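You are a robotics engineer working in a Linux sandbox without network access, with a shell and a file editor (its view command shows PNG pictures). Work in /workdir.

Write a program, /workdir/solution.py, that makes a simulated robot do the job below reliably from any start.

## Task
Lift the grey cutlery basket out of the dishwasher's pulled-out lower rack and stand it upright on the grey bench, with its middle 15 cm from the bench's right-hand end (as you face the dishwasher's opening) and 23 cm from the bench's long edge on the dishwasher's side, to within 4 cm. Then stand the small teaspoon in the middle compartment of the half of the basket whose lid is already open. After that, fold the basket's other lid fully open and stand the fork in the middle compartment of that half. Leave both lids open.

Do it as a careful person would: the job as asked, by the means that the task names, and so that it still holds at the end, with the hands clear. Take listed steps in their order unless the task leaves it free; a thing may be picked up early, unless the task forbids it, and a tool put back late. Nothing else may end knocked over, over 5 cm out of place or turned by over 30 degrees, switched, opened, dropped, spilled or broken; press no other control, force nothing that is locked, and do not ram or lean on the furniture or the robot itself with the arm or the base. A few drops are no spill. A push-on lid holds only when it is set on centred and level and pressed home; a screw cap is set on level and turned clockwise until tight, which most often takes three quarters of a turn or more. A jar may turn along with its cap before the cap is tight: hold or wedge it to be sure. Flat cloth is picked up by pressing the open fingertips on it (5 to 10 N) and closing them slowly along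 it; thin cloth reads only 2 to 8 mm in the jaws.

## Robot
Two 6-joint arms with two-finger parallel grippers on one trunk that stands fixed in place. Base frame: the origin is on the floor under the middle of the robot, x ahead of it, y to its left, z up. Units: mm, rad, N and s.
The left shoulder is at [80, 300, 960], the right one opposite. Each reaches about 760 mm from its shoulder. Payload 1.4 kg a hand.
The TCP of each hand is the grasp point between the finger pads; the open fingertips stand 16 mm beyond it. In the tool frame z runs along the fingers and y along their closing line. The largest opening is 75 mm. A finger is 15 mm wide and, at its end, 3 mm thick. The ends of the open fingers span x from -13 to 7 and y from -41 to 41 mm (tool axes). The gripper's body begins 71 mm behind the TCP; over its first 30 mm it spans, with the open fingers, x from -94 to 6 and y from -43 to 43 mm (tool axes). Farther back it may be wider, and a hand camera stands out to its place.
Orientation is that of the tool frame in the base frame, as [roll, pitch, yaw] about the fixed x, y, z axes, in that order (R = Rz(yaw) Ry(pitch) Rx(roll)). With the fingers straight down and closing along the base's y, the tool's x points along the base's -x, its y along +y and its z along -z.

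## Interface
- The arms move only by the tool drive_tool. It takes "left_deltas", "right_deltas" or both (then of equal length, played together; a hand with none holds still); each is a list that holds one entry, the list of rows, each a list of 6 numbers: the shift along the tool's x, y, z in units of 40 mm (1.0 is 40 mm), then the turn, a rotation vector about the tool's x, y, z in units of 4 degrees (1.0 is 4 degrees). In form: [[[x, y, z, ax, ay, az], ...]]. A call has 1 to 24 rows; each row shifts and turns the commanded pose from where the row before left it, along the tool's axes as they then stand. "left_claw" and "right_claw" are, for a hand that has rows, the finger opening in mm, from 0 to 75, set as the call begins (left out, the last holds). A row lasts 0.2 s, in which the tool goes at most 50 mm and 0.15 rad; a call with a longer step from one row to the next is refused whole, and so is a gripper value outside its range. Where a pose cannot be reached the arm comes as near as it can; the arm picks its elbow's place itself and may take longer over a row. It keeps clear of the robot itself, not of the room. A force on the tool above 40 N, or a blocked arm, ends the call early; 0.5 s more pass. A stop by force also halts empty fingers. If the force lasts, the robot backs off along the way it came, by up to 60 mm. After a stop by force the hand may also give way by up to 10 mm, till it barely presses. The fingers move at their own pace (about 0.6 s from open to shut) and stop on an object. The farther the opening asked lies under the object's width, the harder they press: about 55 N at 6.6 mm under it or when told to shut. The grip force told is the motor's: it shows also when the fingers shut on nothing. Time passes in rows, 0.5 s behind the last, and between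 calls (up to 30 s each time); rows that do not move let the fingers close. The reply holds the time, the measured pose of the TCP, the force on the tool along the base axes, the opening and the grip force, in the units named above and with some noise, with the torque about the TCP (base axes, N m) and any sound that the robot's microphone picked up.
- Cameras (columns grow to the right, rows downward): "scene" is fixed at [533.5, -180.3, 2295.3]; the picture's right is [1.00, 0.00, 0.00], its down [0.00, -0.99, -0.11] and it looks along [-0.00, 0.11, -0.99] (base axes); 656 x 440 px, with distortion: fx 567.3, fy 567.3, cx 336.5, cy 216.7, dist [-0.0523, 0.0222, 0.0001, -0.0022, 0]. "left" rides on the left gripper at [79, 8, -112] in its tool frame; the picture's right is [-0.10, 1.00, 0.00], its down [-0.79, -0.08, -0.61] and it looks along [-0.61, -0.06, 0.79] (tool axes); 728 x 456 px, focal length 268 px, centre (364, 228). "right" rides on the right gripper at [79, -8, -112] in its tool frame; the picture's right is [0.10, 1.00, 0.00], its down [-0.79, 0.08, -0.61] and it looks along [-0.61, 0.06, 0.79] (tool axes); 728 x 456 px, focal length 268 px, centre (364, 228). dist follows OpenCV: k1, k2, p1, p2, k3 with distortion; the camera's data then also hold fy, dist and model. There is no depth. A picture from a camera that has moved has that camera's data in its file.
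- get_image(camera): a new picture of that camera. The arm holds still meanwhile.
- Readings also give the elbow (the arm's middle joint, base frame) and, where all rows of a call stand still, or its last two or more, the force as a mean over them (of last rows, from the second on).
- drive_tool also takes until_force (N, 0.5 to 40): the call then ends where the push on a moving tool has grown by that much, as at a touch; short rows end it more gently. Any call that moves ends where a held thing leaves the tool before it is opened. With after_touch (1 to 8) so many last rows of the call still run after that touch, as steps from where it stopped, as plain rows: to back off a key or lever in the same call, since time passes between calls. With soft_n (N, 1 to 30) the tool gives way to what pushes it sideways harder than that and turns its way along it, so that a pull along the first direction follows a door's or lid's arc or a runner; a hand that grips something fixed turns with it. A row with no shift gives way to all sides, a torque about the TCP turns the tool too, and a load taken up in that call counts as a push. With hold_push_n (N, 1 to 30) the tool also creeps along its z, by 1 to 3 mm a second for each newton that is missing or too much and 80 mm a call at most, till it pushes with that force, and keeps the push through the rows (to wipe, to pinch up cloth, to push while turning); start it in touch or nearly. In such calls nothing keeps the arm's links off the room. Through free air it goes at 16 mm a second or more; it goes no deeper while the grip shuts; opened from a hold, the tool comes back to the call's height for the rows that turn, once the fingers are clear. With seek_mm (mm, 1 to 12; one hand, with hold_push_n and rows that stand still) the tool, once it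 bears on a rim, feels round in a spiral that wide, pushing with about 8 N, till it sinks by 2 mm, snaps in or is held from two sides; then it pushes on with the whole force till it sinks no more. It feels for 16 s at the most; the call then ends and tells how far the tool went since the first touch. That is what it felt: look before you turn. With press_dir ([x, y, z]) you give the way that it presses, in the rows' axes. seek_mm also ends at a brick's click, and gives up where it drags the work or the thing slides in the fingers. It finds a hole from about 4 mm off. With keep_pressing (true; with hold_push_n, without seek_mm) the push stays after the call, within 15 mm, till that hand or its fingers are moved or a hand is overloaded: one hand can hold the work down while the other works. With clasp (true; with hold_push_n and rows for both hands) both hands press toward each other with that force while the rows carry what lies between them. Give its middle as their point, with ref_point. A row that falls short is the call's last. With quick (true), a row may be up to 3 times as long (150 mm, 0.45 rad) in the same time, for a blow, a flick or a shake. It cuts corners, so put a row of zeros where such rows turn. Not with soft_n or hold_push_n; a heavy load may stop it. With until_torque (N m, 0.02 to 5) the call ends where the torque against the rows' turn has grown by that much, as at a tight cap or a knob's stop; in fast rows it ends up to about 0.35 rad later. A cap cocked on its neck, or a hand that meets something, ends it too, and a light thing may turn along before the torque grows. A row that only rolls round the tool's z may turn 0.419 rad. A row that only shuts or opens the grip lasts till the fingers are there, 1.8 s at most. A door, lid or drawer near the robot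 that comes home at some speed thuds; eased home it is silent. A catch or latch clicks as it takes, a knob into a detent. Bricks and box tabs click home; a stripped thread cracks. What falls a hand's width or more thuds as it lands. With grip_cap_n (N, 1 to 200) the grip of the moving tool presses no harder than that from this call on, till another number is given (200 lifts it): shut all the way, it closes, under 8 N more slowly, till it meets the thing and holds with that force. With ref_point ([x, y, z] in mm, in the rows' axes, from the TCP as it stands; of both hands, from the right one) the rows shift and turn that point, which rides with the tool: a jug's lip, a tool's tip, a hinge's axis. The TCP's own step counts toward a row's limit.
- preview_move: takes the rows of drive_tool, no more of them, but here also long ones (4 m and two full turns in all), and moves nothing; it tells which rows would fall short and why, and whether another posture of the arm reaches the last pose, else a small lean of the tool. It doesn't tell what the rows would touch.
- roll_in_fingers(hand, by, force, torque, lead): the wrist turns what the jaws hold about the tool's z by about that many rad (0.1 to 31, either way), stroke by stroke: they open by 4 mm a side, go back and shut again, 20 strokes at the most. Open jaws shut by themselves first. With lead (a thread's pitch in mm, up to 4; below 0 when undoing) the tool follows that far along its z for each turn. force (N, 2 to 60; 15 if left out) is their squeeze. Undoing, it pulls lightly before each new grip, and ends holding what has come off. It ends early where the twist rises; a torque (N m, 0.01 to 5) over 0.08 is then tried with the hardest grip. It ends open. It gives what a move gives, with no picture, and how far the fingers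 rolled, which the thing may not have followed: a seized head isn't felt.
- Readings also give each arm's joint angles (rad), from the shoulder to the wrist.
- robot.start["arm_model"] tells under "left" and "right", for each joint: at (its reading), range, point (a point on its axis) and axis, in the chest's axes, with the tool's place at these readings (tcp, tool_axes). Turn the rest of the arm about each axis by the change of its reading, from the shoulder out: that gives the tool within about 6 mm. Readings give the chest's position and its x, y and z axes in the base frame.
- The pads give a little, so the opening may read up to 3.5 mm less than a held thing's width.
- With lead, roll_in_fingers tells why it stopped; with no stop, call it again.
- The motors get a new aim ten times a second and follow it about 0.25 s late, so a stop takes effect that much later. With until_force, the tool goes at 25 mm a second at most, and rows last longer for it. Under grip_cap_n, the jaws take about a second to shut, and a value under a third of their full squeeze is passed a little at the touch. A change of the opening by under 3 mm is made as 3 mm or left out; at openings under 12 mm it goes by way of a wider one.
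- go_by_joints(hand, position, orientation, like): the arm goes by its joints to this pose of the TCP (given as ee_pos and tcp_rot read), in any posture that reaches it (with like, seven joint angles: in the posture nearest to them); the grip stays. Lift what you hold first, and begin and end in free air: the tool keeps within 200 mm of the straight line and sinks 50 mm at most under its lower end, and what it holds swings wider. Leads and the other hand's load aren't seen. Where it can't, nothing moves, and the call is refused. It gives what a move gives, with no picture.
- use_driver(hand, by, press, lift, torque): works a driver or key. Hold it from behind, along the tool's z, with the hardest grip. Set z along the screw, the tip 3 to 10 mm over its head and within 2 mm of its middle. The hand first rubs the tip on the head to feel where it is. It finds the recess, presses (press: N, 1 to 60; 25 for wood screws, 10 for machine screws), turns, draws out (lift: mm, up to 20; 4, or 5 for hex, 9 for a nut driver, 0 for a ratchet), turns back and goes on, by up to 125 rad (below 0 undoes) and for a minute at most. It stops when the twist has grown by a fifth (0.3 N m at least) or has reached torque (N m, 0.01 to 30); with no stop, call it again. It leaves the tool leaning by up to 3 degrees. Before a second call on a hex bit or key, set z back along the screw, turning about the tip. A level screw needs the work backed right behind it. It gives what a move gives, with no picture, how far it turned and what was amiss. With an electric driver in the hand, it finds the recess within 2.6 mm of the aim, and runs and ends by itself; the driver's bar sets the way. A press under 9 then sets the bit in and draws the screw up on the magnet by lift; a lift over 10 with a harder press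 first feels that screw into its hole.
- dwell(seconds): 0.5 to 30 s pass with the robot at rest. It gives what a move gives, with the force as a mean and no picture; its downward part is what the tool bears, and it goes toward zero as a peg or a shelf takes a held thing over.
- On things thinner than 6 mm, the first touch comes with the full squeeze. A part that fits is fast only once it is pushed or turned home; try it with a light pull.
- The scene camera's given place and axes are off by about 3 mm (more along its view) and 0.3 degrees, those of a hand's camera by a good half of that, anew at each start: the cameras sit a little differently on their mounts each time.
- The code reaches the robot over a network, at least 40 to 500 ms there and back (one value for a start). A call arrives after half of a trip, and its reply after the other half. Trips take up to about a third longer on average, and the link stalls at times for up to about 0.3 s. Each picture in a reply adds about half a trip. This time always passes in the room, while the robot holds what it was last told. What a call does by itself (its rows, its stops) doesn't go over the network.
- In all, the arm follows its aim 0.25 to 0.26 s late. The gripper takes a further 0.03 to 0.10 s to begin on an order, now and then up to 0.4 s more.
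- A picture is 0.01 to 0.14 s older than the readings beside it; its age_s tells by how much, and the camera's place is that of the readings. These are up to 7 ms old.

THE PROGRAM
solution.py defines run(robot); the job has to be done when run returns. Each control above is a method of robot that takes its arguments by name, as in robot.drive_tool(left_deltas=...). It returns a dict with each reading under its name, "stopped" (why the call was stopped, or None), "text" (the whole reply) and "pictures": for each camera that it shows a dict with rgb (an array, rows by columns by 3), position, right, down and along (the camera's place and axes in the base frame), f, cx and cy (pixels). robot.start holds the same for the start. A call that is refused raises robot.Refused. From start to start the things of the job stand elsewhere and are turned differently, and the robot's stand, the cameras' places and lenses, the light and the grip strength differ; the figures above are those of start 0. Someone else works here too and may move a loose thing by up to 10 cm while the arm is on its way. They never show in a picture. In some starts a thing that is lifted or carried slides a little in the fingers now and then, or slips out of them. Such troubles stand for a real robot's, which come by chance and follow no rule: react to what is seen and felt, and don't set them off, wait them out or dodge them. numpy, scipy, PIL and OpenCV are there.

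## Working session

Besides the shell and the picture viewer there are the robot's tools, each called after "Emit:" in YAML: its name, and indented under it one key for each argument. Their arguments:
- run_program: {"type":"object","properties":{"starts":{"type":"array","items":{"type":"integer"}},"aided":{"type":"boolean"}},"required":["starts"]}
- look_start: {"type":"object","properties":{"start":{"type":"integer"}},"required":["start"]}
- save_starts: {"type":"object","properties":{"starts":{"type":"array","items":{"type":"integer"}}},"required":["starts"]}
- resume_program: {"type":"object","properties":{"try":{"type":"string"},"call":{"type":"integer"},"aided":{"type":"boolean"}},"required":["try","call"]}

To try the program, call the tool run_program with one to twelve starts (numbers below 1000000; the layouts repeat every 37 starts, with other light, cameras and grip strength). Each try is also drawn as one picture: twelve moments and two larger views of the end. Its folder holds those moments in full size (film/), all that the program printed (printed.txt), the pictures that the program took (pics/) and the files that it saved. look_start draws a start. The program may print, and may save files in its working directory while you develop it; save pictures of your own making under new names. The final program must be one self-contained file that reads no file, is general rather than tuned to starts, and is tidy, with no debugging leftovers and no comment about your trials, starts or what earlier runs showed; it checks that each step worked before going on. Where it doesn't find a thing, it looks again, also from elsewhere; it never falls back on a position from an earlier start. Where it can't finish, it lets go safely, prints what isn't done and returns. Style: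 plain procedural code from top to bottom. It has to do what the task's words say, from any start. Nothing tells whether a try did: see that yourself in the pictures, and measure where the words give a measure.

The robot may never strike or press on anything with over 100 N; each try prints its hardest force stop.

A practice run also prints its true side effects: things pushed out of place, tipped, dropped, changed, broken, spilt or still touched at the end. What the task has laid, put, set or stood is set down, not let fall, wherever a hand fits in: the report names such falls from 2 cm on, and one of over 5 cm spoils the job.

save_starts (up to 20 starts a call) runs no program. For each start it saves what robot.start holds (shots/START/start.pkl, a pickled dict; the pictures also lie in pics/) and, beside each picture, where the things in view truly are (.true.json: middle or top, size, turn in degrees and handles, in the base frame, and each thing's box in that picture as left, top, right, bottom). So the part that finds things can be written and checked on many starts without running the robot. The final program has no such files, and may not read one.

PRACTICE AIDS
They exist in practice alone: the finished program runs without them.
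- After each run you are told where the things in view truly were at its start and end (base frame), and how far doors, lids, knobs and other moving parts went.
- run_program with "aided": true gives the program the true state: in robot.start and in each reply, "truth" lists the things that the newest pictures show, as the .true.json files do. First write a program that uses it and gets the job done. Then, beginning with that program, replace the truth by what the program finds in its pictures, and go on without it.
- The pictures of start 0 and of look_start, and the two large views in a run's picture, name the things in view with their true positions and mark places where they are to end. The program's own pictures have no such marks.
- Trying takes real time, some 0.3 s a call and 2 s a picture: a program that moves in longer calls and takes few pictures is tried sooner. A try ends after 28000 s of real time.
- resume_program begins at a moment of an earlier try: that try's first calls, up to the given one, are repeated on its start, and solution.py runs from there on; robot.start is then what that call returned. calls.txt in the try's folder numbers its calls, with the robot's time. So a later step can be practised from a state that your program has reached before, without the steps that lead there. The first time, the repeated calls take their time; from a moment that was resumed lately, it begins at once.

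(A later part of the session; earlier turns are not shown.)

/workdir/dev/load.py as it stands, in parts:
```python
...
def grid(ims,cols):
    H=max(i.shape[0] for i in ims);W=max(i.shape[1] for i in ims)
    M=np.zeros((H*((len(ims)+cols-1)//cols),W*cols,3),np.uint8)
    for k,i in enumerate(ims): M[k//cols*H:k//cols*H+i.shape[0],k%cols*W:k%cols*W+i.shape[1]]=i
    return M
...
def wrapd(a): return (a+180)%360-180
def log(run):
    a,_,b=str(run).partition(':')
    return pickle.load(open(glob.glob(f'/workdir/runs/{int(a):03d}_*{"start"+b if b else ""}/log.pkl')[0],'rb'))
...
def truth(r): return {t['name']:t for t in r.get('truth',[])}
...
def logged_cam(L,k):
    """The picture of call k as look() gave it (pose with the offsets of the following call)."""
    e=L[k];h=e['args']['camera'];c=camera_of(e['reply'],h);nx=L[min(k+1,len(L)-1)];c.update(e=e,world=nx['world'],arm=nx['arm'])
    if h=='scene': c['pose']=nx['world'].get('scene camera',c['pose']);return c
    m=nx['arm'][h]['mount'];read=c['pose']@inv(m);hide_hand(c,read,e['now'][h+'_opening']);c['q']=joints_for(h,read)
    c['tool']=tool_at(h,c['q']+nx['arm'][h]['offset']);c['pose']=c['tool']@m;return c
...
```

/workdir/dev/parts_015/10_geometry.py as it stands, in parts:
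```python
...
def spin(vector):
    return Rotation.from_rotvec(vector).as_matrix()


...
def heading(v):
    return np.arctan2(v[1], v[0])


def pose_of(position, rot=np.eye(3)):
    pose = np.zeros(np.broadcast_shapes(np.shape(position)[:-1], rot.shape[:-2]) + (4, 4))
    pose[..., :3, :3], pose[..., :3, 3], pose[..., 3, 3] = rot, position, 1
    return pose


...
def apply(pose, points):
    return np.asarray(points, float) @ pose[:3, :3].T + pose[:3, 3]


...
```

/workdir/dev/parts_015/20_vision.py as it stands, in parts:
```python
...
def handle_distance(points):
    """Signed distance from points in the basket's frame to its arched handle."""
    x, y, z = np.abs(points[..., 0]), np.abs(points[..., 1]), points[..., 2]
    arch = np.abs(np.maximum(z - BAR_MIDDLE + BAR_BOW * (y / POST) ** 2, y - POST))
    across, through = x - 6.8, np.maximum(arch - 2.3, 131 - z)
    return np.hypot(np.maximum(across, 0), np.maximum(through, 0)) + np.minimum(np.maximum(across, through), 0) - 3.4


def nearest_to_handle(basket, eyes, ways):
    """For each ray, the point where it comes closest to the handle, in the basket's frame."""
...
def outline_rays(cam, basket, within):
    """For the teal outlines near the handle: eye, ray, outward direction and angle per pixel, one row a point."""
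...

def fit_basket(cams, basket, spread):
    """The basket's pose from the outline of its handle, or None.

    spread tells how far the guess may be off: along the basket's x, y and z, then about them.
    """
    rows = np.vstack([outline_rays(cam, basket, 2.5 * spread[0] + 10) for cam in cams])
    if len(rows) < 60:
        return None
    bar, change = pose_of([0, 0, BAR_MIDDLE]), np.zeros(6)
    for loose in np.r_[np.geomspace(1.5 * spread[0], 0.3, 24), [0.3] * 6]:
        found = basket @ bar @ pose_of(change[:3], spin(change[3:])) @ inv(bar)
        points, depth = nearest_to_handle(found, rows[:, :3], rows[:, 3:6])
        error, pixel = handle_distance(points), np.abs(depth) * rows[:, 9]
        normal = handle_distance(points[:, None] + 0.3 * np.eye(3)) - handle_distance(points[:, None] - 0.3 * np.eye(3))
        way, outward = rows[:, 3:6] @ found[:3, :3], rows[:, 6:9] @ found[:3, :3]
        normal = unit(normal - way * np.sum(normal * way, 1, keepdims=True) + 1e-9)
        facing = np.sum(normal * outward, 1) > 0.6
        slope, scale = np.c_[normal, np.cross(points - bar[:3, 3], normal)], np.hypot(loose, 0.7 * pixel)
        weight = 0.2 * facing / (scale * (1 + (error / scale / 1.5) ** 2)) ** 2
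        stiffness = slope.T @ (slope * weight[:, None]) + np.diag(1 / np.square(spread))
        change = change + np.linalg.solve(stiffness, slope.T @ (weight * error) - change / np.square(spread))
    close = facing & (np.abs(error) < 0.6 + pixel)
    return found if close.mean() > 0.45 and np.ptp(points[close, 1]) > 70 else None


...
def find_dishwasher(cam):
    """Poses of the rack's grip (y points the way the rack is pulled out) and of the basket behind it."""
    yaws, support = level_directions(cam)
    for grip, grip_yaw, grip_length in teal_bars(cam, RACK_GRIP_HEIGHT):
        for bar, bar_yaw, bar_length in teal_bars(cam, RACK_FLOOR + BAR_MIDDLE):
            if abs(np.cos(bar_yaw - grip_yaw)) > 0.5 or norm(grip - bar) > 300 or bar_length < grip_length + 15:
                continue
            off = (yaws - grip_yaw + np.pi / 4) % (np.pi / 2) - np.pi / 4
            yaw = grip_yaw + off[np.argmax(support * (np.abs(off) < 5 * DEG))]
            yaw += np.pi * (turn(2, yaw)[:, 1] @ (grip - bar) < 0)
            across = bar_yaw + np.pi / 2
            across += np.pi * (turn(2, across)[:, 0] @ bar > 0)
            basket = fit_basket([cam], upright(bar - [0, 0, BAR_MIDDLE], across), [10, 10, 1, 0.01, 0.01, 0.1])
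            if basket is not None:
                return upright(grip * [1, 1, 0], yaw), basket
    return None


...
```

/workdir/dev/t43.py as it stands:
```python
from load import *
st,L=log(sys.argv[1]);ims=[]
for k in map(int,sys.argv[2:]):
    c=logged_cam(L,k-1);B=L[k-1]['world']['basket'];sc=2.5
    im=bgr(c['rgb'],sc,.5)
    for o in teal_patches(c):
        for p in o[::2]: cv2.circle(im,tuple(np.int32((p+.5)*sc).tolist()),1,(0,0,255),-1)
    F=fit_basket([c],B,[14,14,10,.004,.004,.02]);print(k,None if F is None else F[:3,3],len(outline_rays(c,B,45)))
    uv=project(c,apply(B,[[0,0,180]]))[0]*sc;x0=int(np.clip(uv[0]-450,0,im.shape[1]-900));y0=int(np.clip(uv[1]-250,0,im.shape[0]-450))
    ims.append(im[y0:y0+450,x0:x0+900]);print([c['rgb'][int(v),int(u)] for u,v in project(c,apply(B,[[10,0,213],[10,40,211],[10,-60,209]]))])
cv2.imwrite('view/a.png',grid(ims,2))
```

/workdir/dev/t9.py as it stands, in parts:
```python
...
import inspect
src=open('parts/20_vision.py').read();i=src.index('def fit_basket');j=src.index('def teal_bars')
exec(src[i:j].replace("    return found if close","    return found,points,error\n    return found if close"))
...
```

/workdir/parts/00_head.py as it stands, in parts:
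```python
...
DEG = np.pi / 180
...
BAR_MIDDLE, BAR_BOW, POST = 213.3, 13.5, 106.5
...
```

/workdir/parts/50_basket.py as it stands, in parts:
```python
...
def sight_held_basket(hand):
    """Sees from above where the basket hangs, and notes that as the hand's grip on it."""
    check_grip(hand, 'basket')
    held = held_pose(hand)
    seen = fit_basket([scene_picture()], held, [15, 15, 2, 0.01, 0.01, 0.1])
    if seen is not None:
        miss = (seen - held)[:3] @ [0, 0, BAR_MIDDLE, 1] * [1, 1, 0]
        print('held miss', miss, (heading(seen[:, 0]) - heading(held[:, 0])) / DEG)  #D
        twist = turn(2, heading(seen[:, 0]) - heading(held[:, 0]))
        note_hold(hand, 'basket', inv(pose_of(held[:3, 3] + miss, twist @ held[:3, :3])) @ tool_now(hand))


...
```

View /workdir/view/a.png

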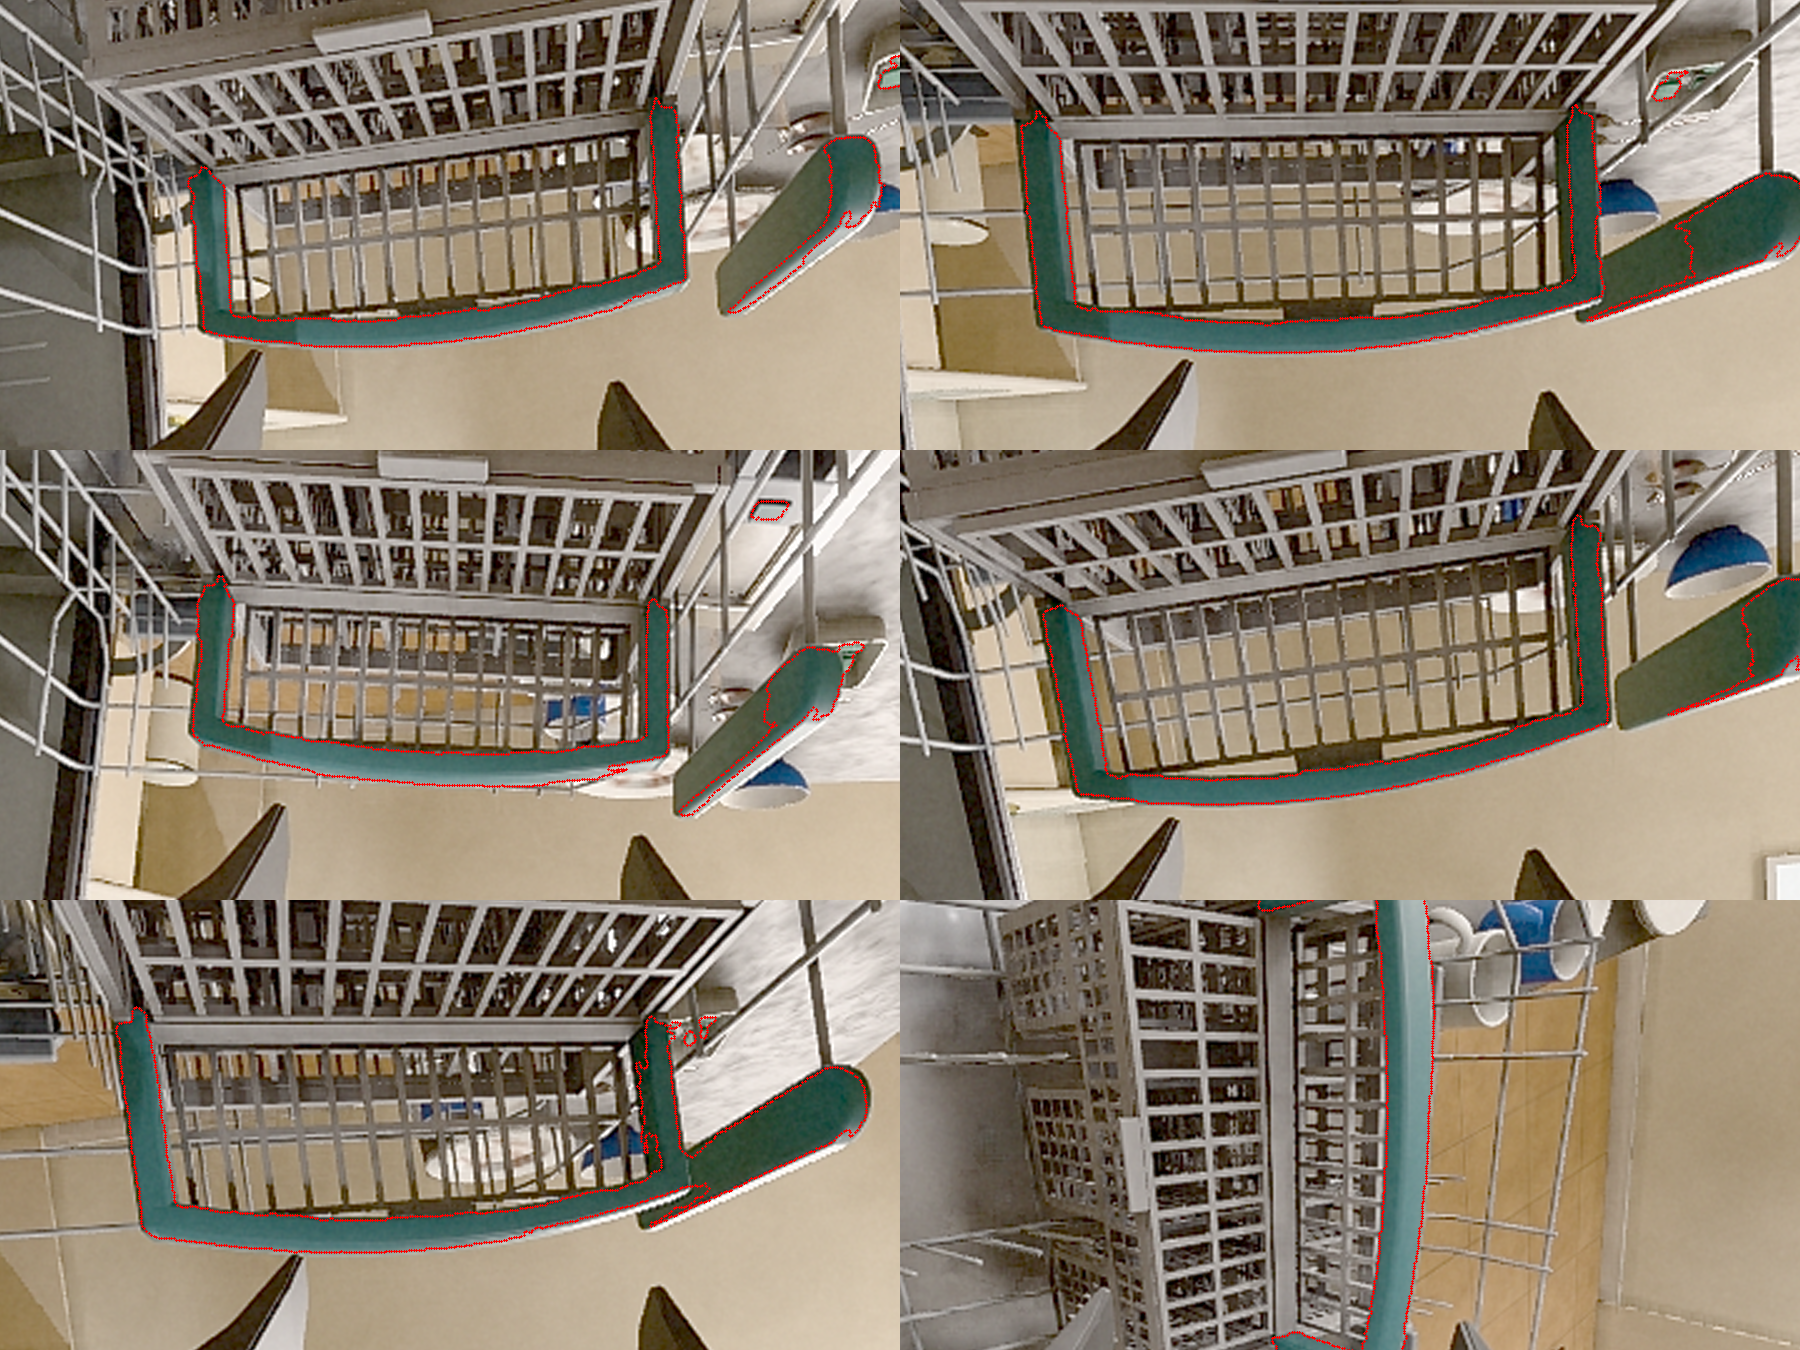

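```bash
cd /workdir; export OMP_NUM_THREADS=1 OPENBLAS_NUM_THREADS=1; cp parts/20_vision.py /tmp/20_old.py; python3 - <<'P'
def sub(f,a,b):
    s=open(f).read();assert s.count(a)==1,(f,a,s.count(a));open(f,'w').write(s.replace(a,b))
f='parts/20_vision.py'
sub(f,'''def fit_basket(cams, basket, spread):
    """The basket's pose from the outline of its handle, or None.

    spread tells how far the guess may be off: along the basket's x, y and z, then about them.
    """
    rows = np.vstack([outline_rays(cam, basket, 2.5 * spread[0] + 10) for cam in cams])
    if len(rows) < 60:
        return None
    bar, change = pose_of([0, 0, BAR_MIDDLE]), np.zeros(6)
    for loose in np.r_[np.geomspace(1.5 * spread[0], 0.3, 24), [0.3] * 6]:
        found = basket @ bar @ pose_of(change[:3], spin(change[3:])) @ inv(bar)
        points, depth = nearest_to_handle(found, rows[:, :3], rows[:, 3:6])
        error, pixel = handle_distance(points), np.abs(depth) * rows[:, 9]
''','''def fit_basket(cam, basket, spread):
    """The basket's pose from the outline of its handle, or None.

    spread tells how far the guess may be off: along the basket's x, y and z, then about them.
    A seventh unknown is by how many pixels the light makes the handle look stouter.
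    """
    rows = outline_rays(cam, basket, 2.5 * spread[0] + 10)
    if len(rows) < 60:
        return None
    bar, change, spread = pose_of([0, 0, BAR_MIDDLE]), np.zeros(7), np.r_[spread, 0.4]
    for loose in np.r_[np.geomspace(1.5 * spread[0], 0.3, 24), [0.3] * 6]:
        found = basket @ bar @ pose_of(change[:3], spin(change[3:6])) @ inv(bar)
        points, depth = nearest_to_handle(found, rows[:, :3], rows[:, 3:6])
        pixel = np.abs(depth) * rows[:, 9]
        error = handle_distance(points) - change[6] * pixel
''')
sub(f,"np.c_[normal, np.cross(points - bar[:3, 3], normal)], np.hypot","np.c_[normal, np.cross(points - bar[:3, 3], normal), pixel], np.hypot")
sub(f,"    return found if close.mean() > 0.45","    fit_basket.info = close.mean(), change[6], np.ptp(points[close, 1]) if close.any() else 0  #D\n    return found if close.mean() > 0.45")
P
sed -i 's/fit_basket(\[cam\]/fit_basket(cam/; s/fit_basket(\[scene_picture()\]/fit_basket(scene_picture()/' parts/*.py; sed -i 's/fit_basket(\[c\]/fit_basket(c/' dev/t43.py
cat > dev/t44.py <<'P'
from load import *
old={};old.update(globals());exec(open('/tmp/20_old.py').read(),old)
for run in sys.argv[1:]:
    st,L=log(run);print('==',run)
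    for k,e in enumerate(L):
        if e['call']!='get_image' or e['args']['camera']=='scene' or not any(w in e['where'] for w in ('measure_basket','take_basket','put_in_basket')) or e['where'][-2]=='pick_up': continue
        c=logged_cam(L,k);B=e['world']['basket'];t=truth(e['reply']).get('cutlery basket');fit_basket.info=(0,0,0)
        F=fit_basket(c,B,[14,14,10,.004,.004,.02]);O=old['fit_basket']([c],B,[14,14,10,.004,.004,.02]);T=np.array(t['centre'])-[0,0,109] if t else np.zeros(3)
        print(e['n'],c['name'],e['where'][-3:-1],'guess',B[:3,3]-T,'old',None if O is None else O[:3,3]-T,'new',None if F is None else (F[:3,3]-T,round(wrapd(heading(F[:,0])/DEG-t['yaw']),1)),'%.2f %.2f %.0f'%fit_basket.info)
P
(python3 dev/t44.py 16:5 16:21 16:0 13:21 > /tmp/a.txt & python3 dev/t44.py 16:12 15:5 14:5 15:21 > /tmp/b.txt; wait); cat /tmp/a.txt /tmp/b.txt | sed 's/array//; s/np.float64//'
```

```text
== 16:5
12 right ['measure_basket', 'look_from'] guess [0.3 6.6 0.3] old None new (([ 0.9, -4.7,  0.7]), (-0.0)) 0.53 -0.91 224
16 right ['measure_basket', 'look_from'] guess [0.3 6.6 0.3] old None new (([ 1. , -3.9,  0.1]), (0.3)) 0.53 -0.83 224
20 right ['measure_basket', 'look_from'] guess [0.3 6.6 0.3] old None new None 0.40 -0.42 224
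25 right ['measure_basket', 'look_from'] guess [0.2 6.6 0.3] old None new (([ 1.8, -3.6, -1.1]), (-0.2)) 0.50 -0.78 224
29 right ['measure_basket', 'look_from'] guess [0.3 6.6 0.3] old None new (([ 1. , -0.9, -0.5]), (0.1)) 0.54 -0.75 224
33 right ['measure_basket', 'look_from'] guess [0.3 6.6 0.3] old [ 0.5  3.2 -0.3] new (([ 0.2,  3.7, -0.2]), (-0.1)) 0.91 -0.34 225
69 left ['measure_basket', 'look_from'] guess [ -1.5 -78.1   0. ] old [  0.5 -18.7  -7.9] new (([  0.7, -18.8,  -8.4]), (1.0)) 0.55 0.57 225
== 16:21
16 right ['measure_basket', 'look_from'] guess [-1.6 -0.5  0.1] old [-1.8  3.2  1. ] new (([-4.8,  3.7,  2. ]), (-0.3)) 0.69 -0.74 223
== 16:0
16 right ['measure_basket', 'look_from'] guess [ 1.  -1.1  0. ] old [ 4.8 -4.   1.4] new (([ 1.6, -3.1,  2.6]), (-0.1)) 0.66 -0.92 223
52 left ['measure_basket', 'look_from'] guess [-1.2  1.5  0. ] old [-1.5 -1.3  0.6] new (([-1.3, -0.6,  0.9]), (0.5)) 0.59 0.33 225
== 13:21
7 right ['measure_basket', 'look_from'] guess [-1.9 -0.1  0.1] old [-1.   1.   0.9] new (([-4.5,  1.6,  2. ]), (-0.3)) 0.66 -0.80 224
40 left ['measure_basket', 'look_from'] guess [-4.5  1.   0.1] old [ 2.  -2.2  1.2] new (([ 2.3, -1.4,  1.6]), (0.0)) 0.62 0.48 226
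101 left ['put_in_basket', 'check_piece'] guess [ 2.  -2.2  1.2] old [ 9.5  7.6 -3.6] new (([ 9.6,  7.5, -3.4]), (-0.5)) 0.80 -0.35 224
102 left ['stand_piece', 'put_in_basket'] guess [ 2.  -2.2  1.2] old [ 9.4  7.6 -3.5] new (([ 9.5,  7.5, -3.4]), (-0.5)) 0.80 -0.28 224
111 left ['stand_piece', 'put_in_basket'] guess [ 9.4  7.6 -3.5] old [ 9.5  7.7 -2.9] new (([ 9.3,  7.8, -3. ]), (-0.6)) 0.59 0.09 225
113 left ['stand_piece', 'put_in_basket'] guess [ 9.4  7.6 -3.5] old None new None 0.44 -1.07 224
119 left ['stand_piece', 'put_in_basket'] guess [ 9.4  7.6 -3.5] old None new (([ 5.8,  6.9, -3.4]), (-0.6)) 0.48 -1.39 223
121 left ['stand_piece', 'put_in_basket'] guess [ 9.4  7.6 -3.5] old [ 4.6  5.4 -4. ] new (([ 4.8,  8.7, -2.8]), (0.4)) 0.67 -2.00 223
123 left ['stand_piece', 'put_in_basket'] guess [ 9.4  7.6 -3.5] old [ 5.7  4.1 -6.6] new (([ 5.4,  4.3, -6.7]), (-0.3)) 0.69 0.46 226
126 right ['measure_basket', 'look_from'] guess [ 9.4  7.6 -3.5] old [-2.6 -3.8  3.5] new (([-3.3, -6.4,  5.2]), (-0.1)) 0.74 -1.02 224
135 right ['measure_basket', 'look_from'] guess [-2.6 -3.8  3.5] old [-2.3 -3.9  4.7] new (([-2.6, -4.5,  4.8]), (-0.3)) 0.58 -0.34 225
== 16:12
16 right ['measure_basket', 'look_from'] guess [ 1.4  1.9 -0. ] old None new (([4.3, 0.8, 3.7]), (-0.3)) 0.52 -0.78 224
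20 right ['measure_basket', 'look_from'] guess [ 1.6  2.  -0. ] old None new (([2.8, 2.1, 1.2]), (0.0)) 0.48 -0.94 224
24 right ['measure_basket', 'look_from'] guess [ 1.5  1.9 -0. ] old [ 3.9  1.2 -1.4] new (([2. , 2.3, 0.1]), (-0.5)) 0.90 -0.66 225
64 left ['measure_basket', 'look_from'] guess [ 7.  63.4 -0. ] old None new None 0.33 0.28 208
69 left ['measure_basket', 'look_from'] guess [ 1.   2.3 -0. ] old [-12.3  -6.3  -9.6] new (([-12.4,  -6.7,  -9.8]), (-0.3)) 0.55 0.22 226
133 left ['measure_basket', 'look_from'] guess [-12.3  -6.3  -9.6] old [ -9.3 -11.6   5.1] new (([ -9.2, -11.9,   5.1]), (0.1)) 0.65 0.18 226
136 left ['put_in_basket', 'sight_held_piece'] guess [ -9.3 -11.6   5.1] old [ -7.8 -16.1  10.1] new (([ -7.7, -16. ,  10.1]), (0.9)) 0.68 0.14 225
148 left ['stand_piece', 'put_in_basket'] guess [ -7.8 -16.1  10.1] old [ -4.5 -15.7  10.3] new (([ -5. , -17.6,   9.5]), (0.8)) 0.71 0.60 226
162 left ['stand_piece', 'put_in_basket'] guess [ -4.5 -15.7  10.3] old [ -8.7 -18.6   7. ] new (([ -8.4, -18.2,   6.7]), (1.7)) 0.56 -0.19 224
165 left ['stand_piece', 'put_in_basket'] guess [ -3.5 -17.7  10.3] old [ -4.4 -21.9  10.6] new (([ -4.2, -17.6,   9.8]), (2.3)) 0.76 -0.73 197
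== 15:5
12 right ['measure_basket', 'look_from'] guess [0.4 6.5 0.3] old [ 4.6 -6.4 -0.4] new (([ 1.2, -5. ,  0.7]), (-0.2)) 0.61 -0.86 223
15 right ['move_basket', 'take_basket'] guess [ 4.6 -6.4 -0.4] old [ 3.9 -3.4 -0.5] new (([ 3.2, -3.2, -0.4]), (-1.3)) 0.90 -0.39 224
48 left ['measure_basket', 'look_from'] guess [-1.3  9.5  0. ] old [-2.8 -3.4 -0.4] new (([-2.7, -3.4, -0.4]), (0.4)) 0.59 -0.02 225
249 left ['put_in_basket', 'sight_held_piece'] guess [-2.8 -3.4 -0.4] old [-5.6 -2.8  0.4] new (([-5.3, -2.7,  0.9]), (0.4)) 0.59 -0.47 225
256 left ['stand_piece', 'put_in_basket'] guess [-5.6 -2.8  0.4] old [-2.9 -6.4  0.5] new (([-3.3, -6.3,  0.4]), (0.5)) 0.61 0.26 227
266 left ['stand_piece', 'put_in_basket'] guess [-2.9 -6.4  0.5] old None new None 0.32 -0.53 224
269 left ['stand_piece', 'put_in_basket'] guess [-1.9 -7.4  0.5] old [-0.9 -3.8 -0.3] new (([-0.6, -3.3, -0.2]), (0.1)) 0.57 -0.26 225
274 right ['measure_basket', 'look_from'] guess [-1.2  9.2 -0. ] old [ 0.4  3.5 -0.3] new (([-0.5,  2.4,  0.4]), (-0.0)) 0.82 -0.94 225
283 right ['measure_basket', 'look_from'] guess [-2.6 -4.5 -0.3] old [-1.6  4.7 -0.1] new (([-2.9,  4.6, -0.6]), (-1.2)) 0.53 -0.91 225
340 left ['put_in_basket', 'sight_held_piece'] guess [-2.6  0.7 -0.1] old None new None 0.78 -0.74 39
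430 left ['put_in_basket', 'sight_held_piece'] guess [-2.6  0.7 -0.1] old None new None 0.70 -0.63 48
476 left ['put_in_basket', 'sight_held_piece'] guess [-2.6  0.7 -0.1] old None new None 0.70 -0.49 37
520 left ['put_in_basket', 'sight_held_piece'] guess [-2.6  0.7 -0.1] old None new None 0.67 -0.90 61
== 14:5
9 right ['measure_basket', 'look_from'] guess [-0.6  8.5  0.2] old [ 4.3 -6.8 -0.5] new (([ 0.6, -5.3,  0.7]), (0.0)) 0.66 -0.88 224
11 right ['move_basket', 'take_basket'] guess [ 4.3 -6.8 -0.5] old [ 3.9 -4.2  0.5] new (([ 3.1, -3.7,  0.6]), (-1.3)) 0.93 -0.36 224
== 15:21
16 right ['measure_basket', 'look_from'] guess [-1.6 -0.5  0.1] old [-1.8  4.5  0.5] new (([-5. ,  5. ,  1.5]), (-0.2)) 0.71 -0.79 223
19 right ['move_basket', 'take_basket'] guess [-1.8  4.5  0.5] old [-1.3  6.9  2.1] new (([-2.7,  7.5,  2.4]), (-0.8)) 0.97 -0.48 224
```

```bash
cd /workdir; export OMP_NUM_THREADS=1 OPENBLAS_NUM_THREADS=1; cat > dev/t45.py <<'P'
from load import *
import matplotlib;matplotlib.use('Agg');import matplotlib.pyplot as plt
items=[('16:5',12),('16:5',25),('16:0',16),('16:0',52),('15:5',48),('15:5',249),('15:5',256),('15:5',274),('16:12',133),('16:12',136),('13:21',101),('13:21',126)]
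fig,ax=plt.subplots(4,3,figsize=(19,13))
for a,(run,n) in zip(ax.ravel(),items):
    st,L=log(run);c=logged_cam(L,n-1);B=L[n-1]['world']['basket'];F=fit_basket(c,B,[14,14,10,.004,.004,.02])
    rows=outline_rays(c,F,20);P,d=nearest_to_handle(F,rows[:,:3],rows[:,3:6]);e=handle_distance(P)
    s=a.scatter(P[:,1],P[:,2],c=e,cmap='coolwarm',vmin=-3,vmax=3,s=14);a.set_title(f'{run} {n} eye {apply(inv(F),c["pose"][:3,3]).round()} {fit_basket.info[1]:.2f}');a.set_facecolor('k')
plt.colorbar(s);plt.tight_layout();plt.savefig('view/a.png',dpi=85)
P
python3 dev/t45.py
```

```text
Traceback (most recent call last):
  File "/workdir/dev/t45.py", line 2, in <module>
    import matplotlib;matplotlib.use('Agg');import matplotlib.pyplot as plt
    ^^^^^^^^^^^^^^^^^
ModuleNotFoundError: No module named 'matplotlib'
```

View /workdir/view/a.png

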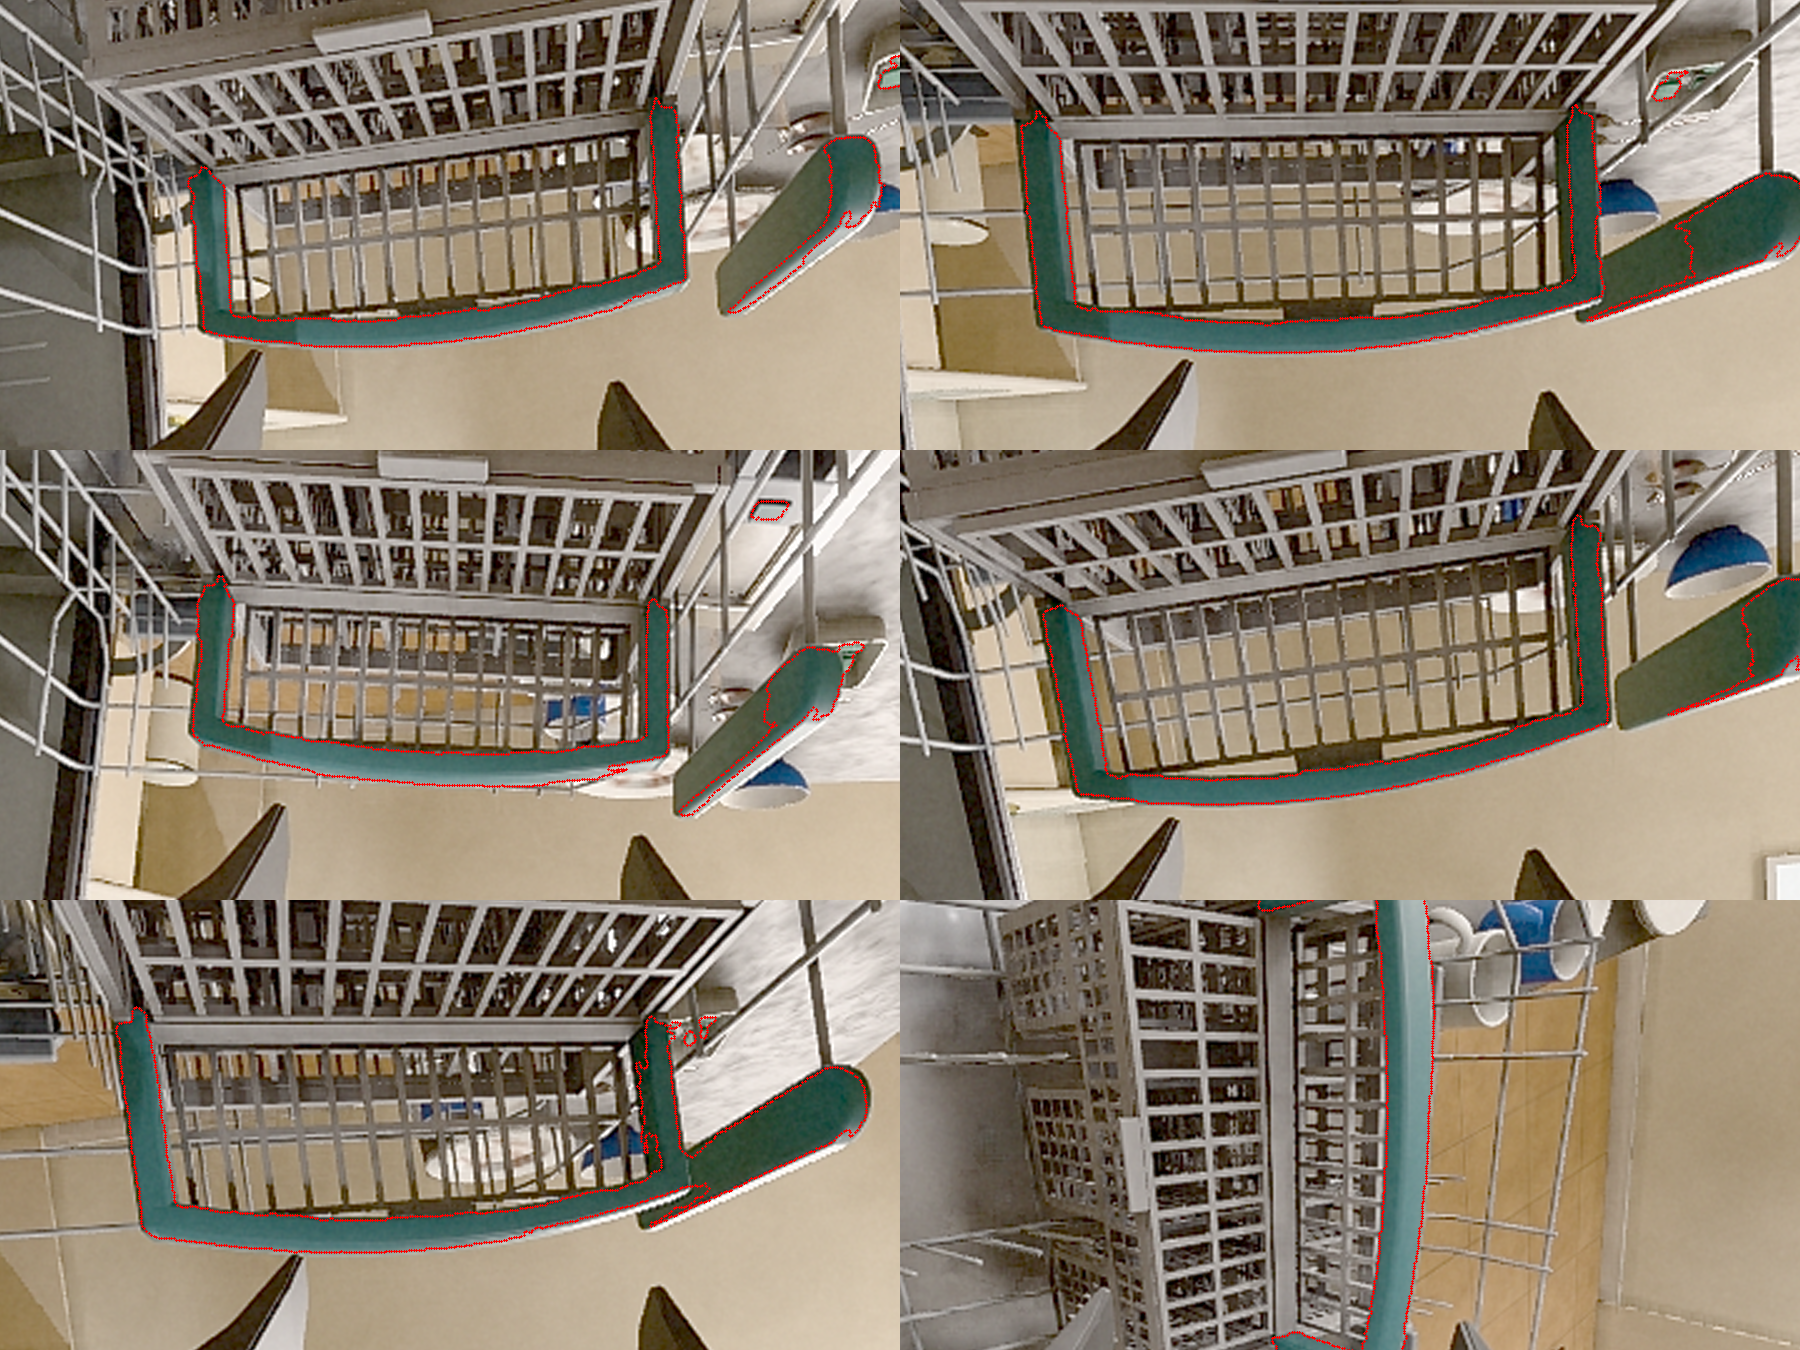

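```bash
cd /workdir; export OMP_NUM_THREADS=1 OPENBLAS_NUM_THREADS=1; cat > dev/t45.py <<'P'
from load import *
items=[('16:5',12),('16:5',25),('16:0',16),('16:0',52),('15:5',48),('15:5',249),('15:5',256),('15:5',274),('16:12',133),('16:12',136),('13:21',101),('13:21',126)]
ims=[]
for run,n in items:
    st,L=log(run);c=logged_cam(L,n-1);B=L[n-1]['world']['basket'];F=fit_basket(c,B,[14,14,10,.004,.004,.02])
    rows=outline_rays(c,F,20);P,d=nearest_to_handle(F,rows[:,:3],rows[:,3:6]);e=handle_distance(P);im=np.full((270,560,3),60,np.uint8)
    for p,v in zip(P,e):
        v=np.clip(v/3,-1,1);col=(255*(1-max(v,0)),255*(1-abs(v)),255*(1+min(v,0)))
        cv2.circle(im,(int(280+p[1]*2.2),int(30+(222-p[2])*2.2)),2,tuple(map(float,col)),-1)
    cv2.putText(im,f'{run} {n} eye {apply(inv(F),c["pose"][:3,3]).round()} {fit_basket.info[1]:.2f} {fit_basket.info[0]:.2f}',(5,15),0,.5,(0,255,255));ims.append(im)
cv2.imwrite('view/a.png',grid(ims,3))
P
python3 dev/t45.py
```

```text
(no output)
```

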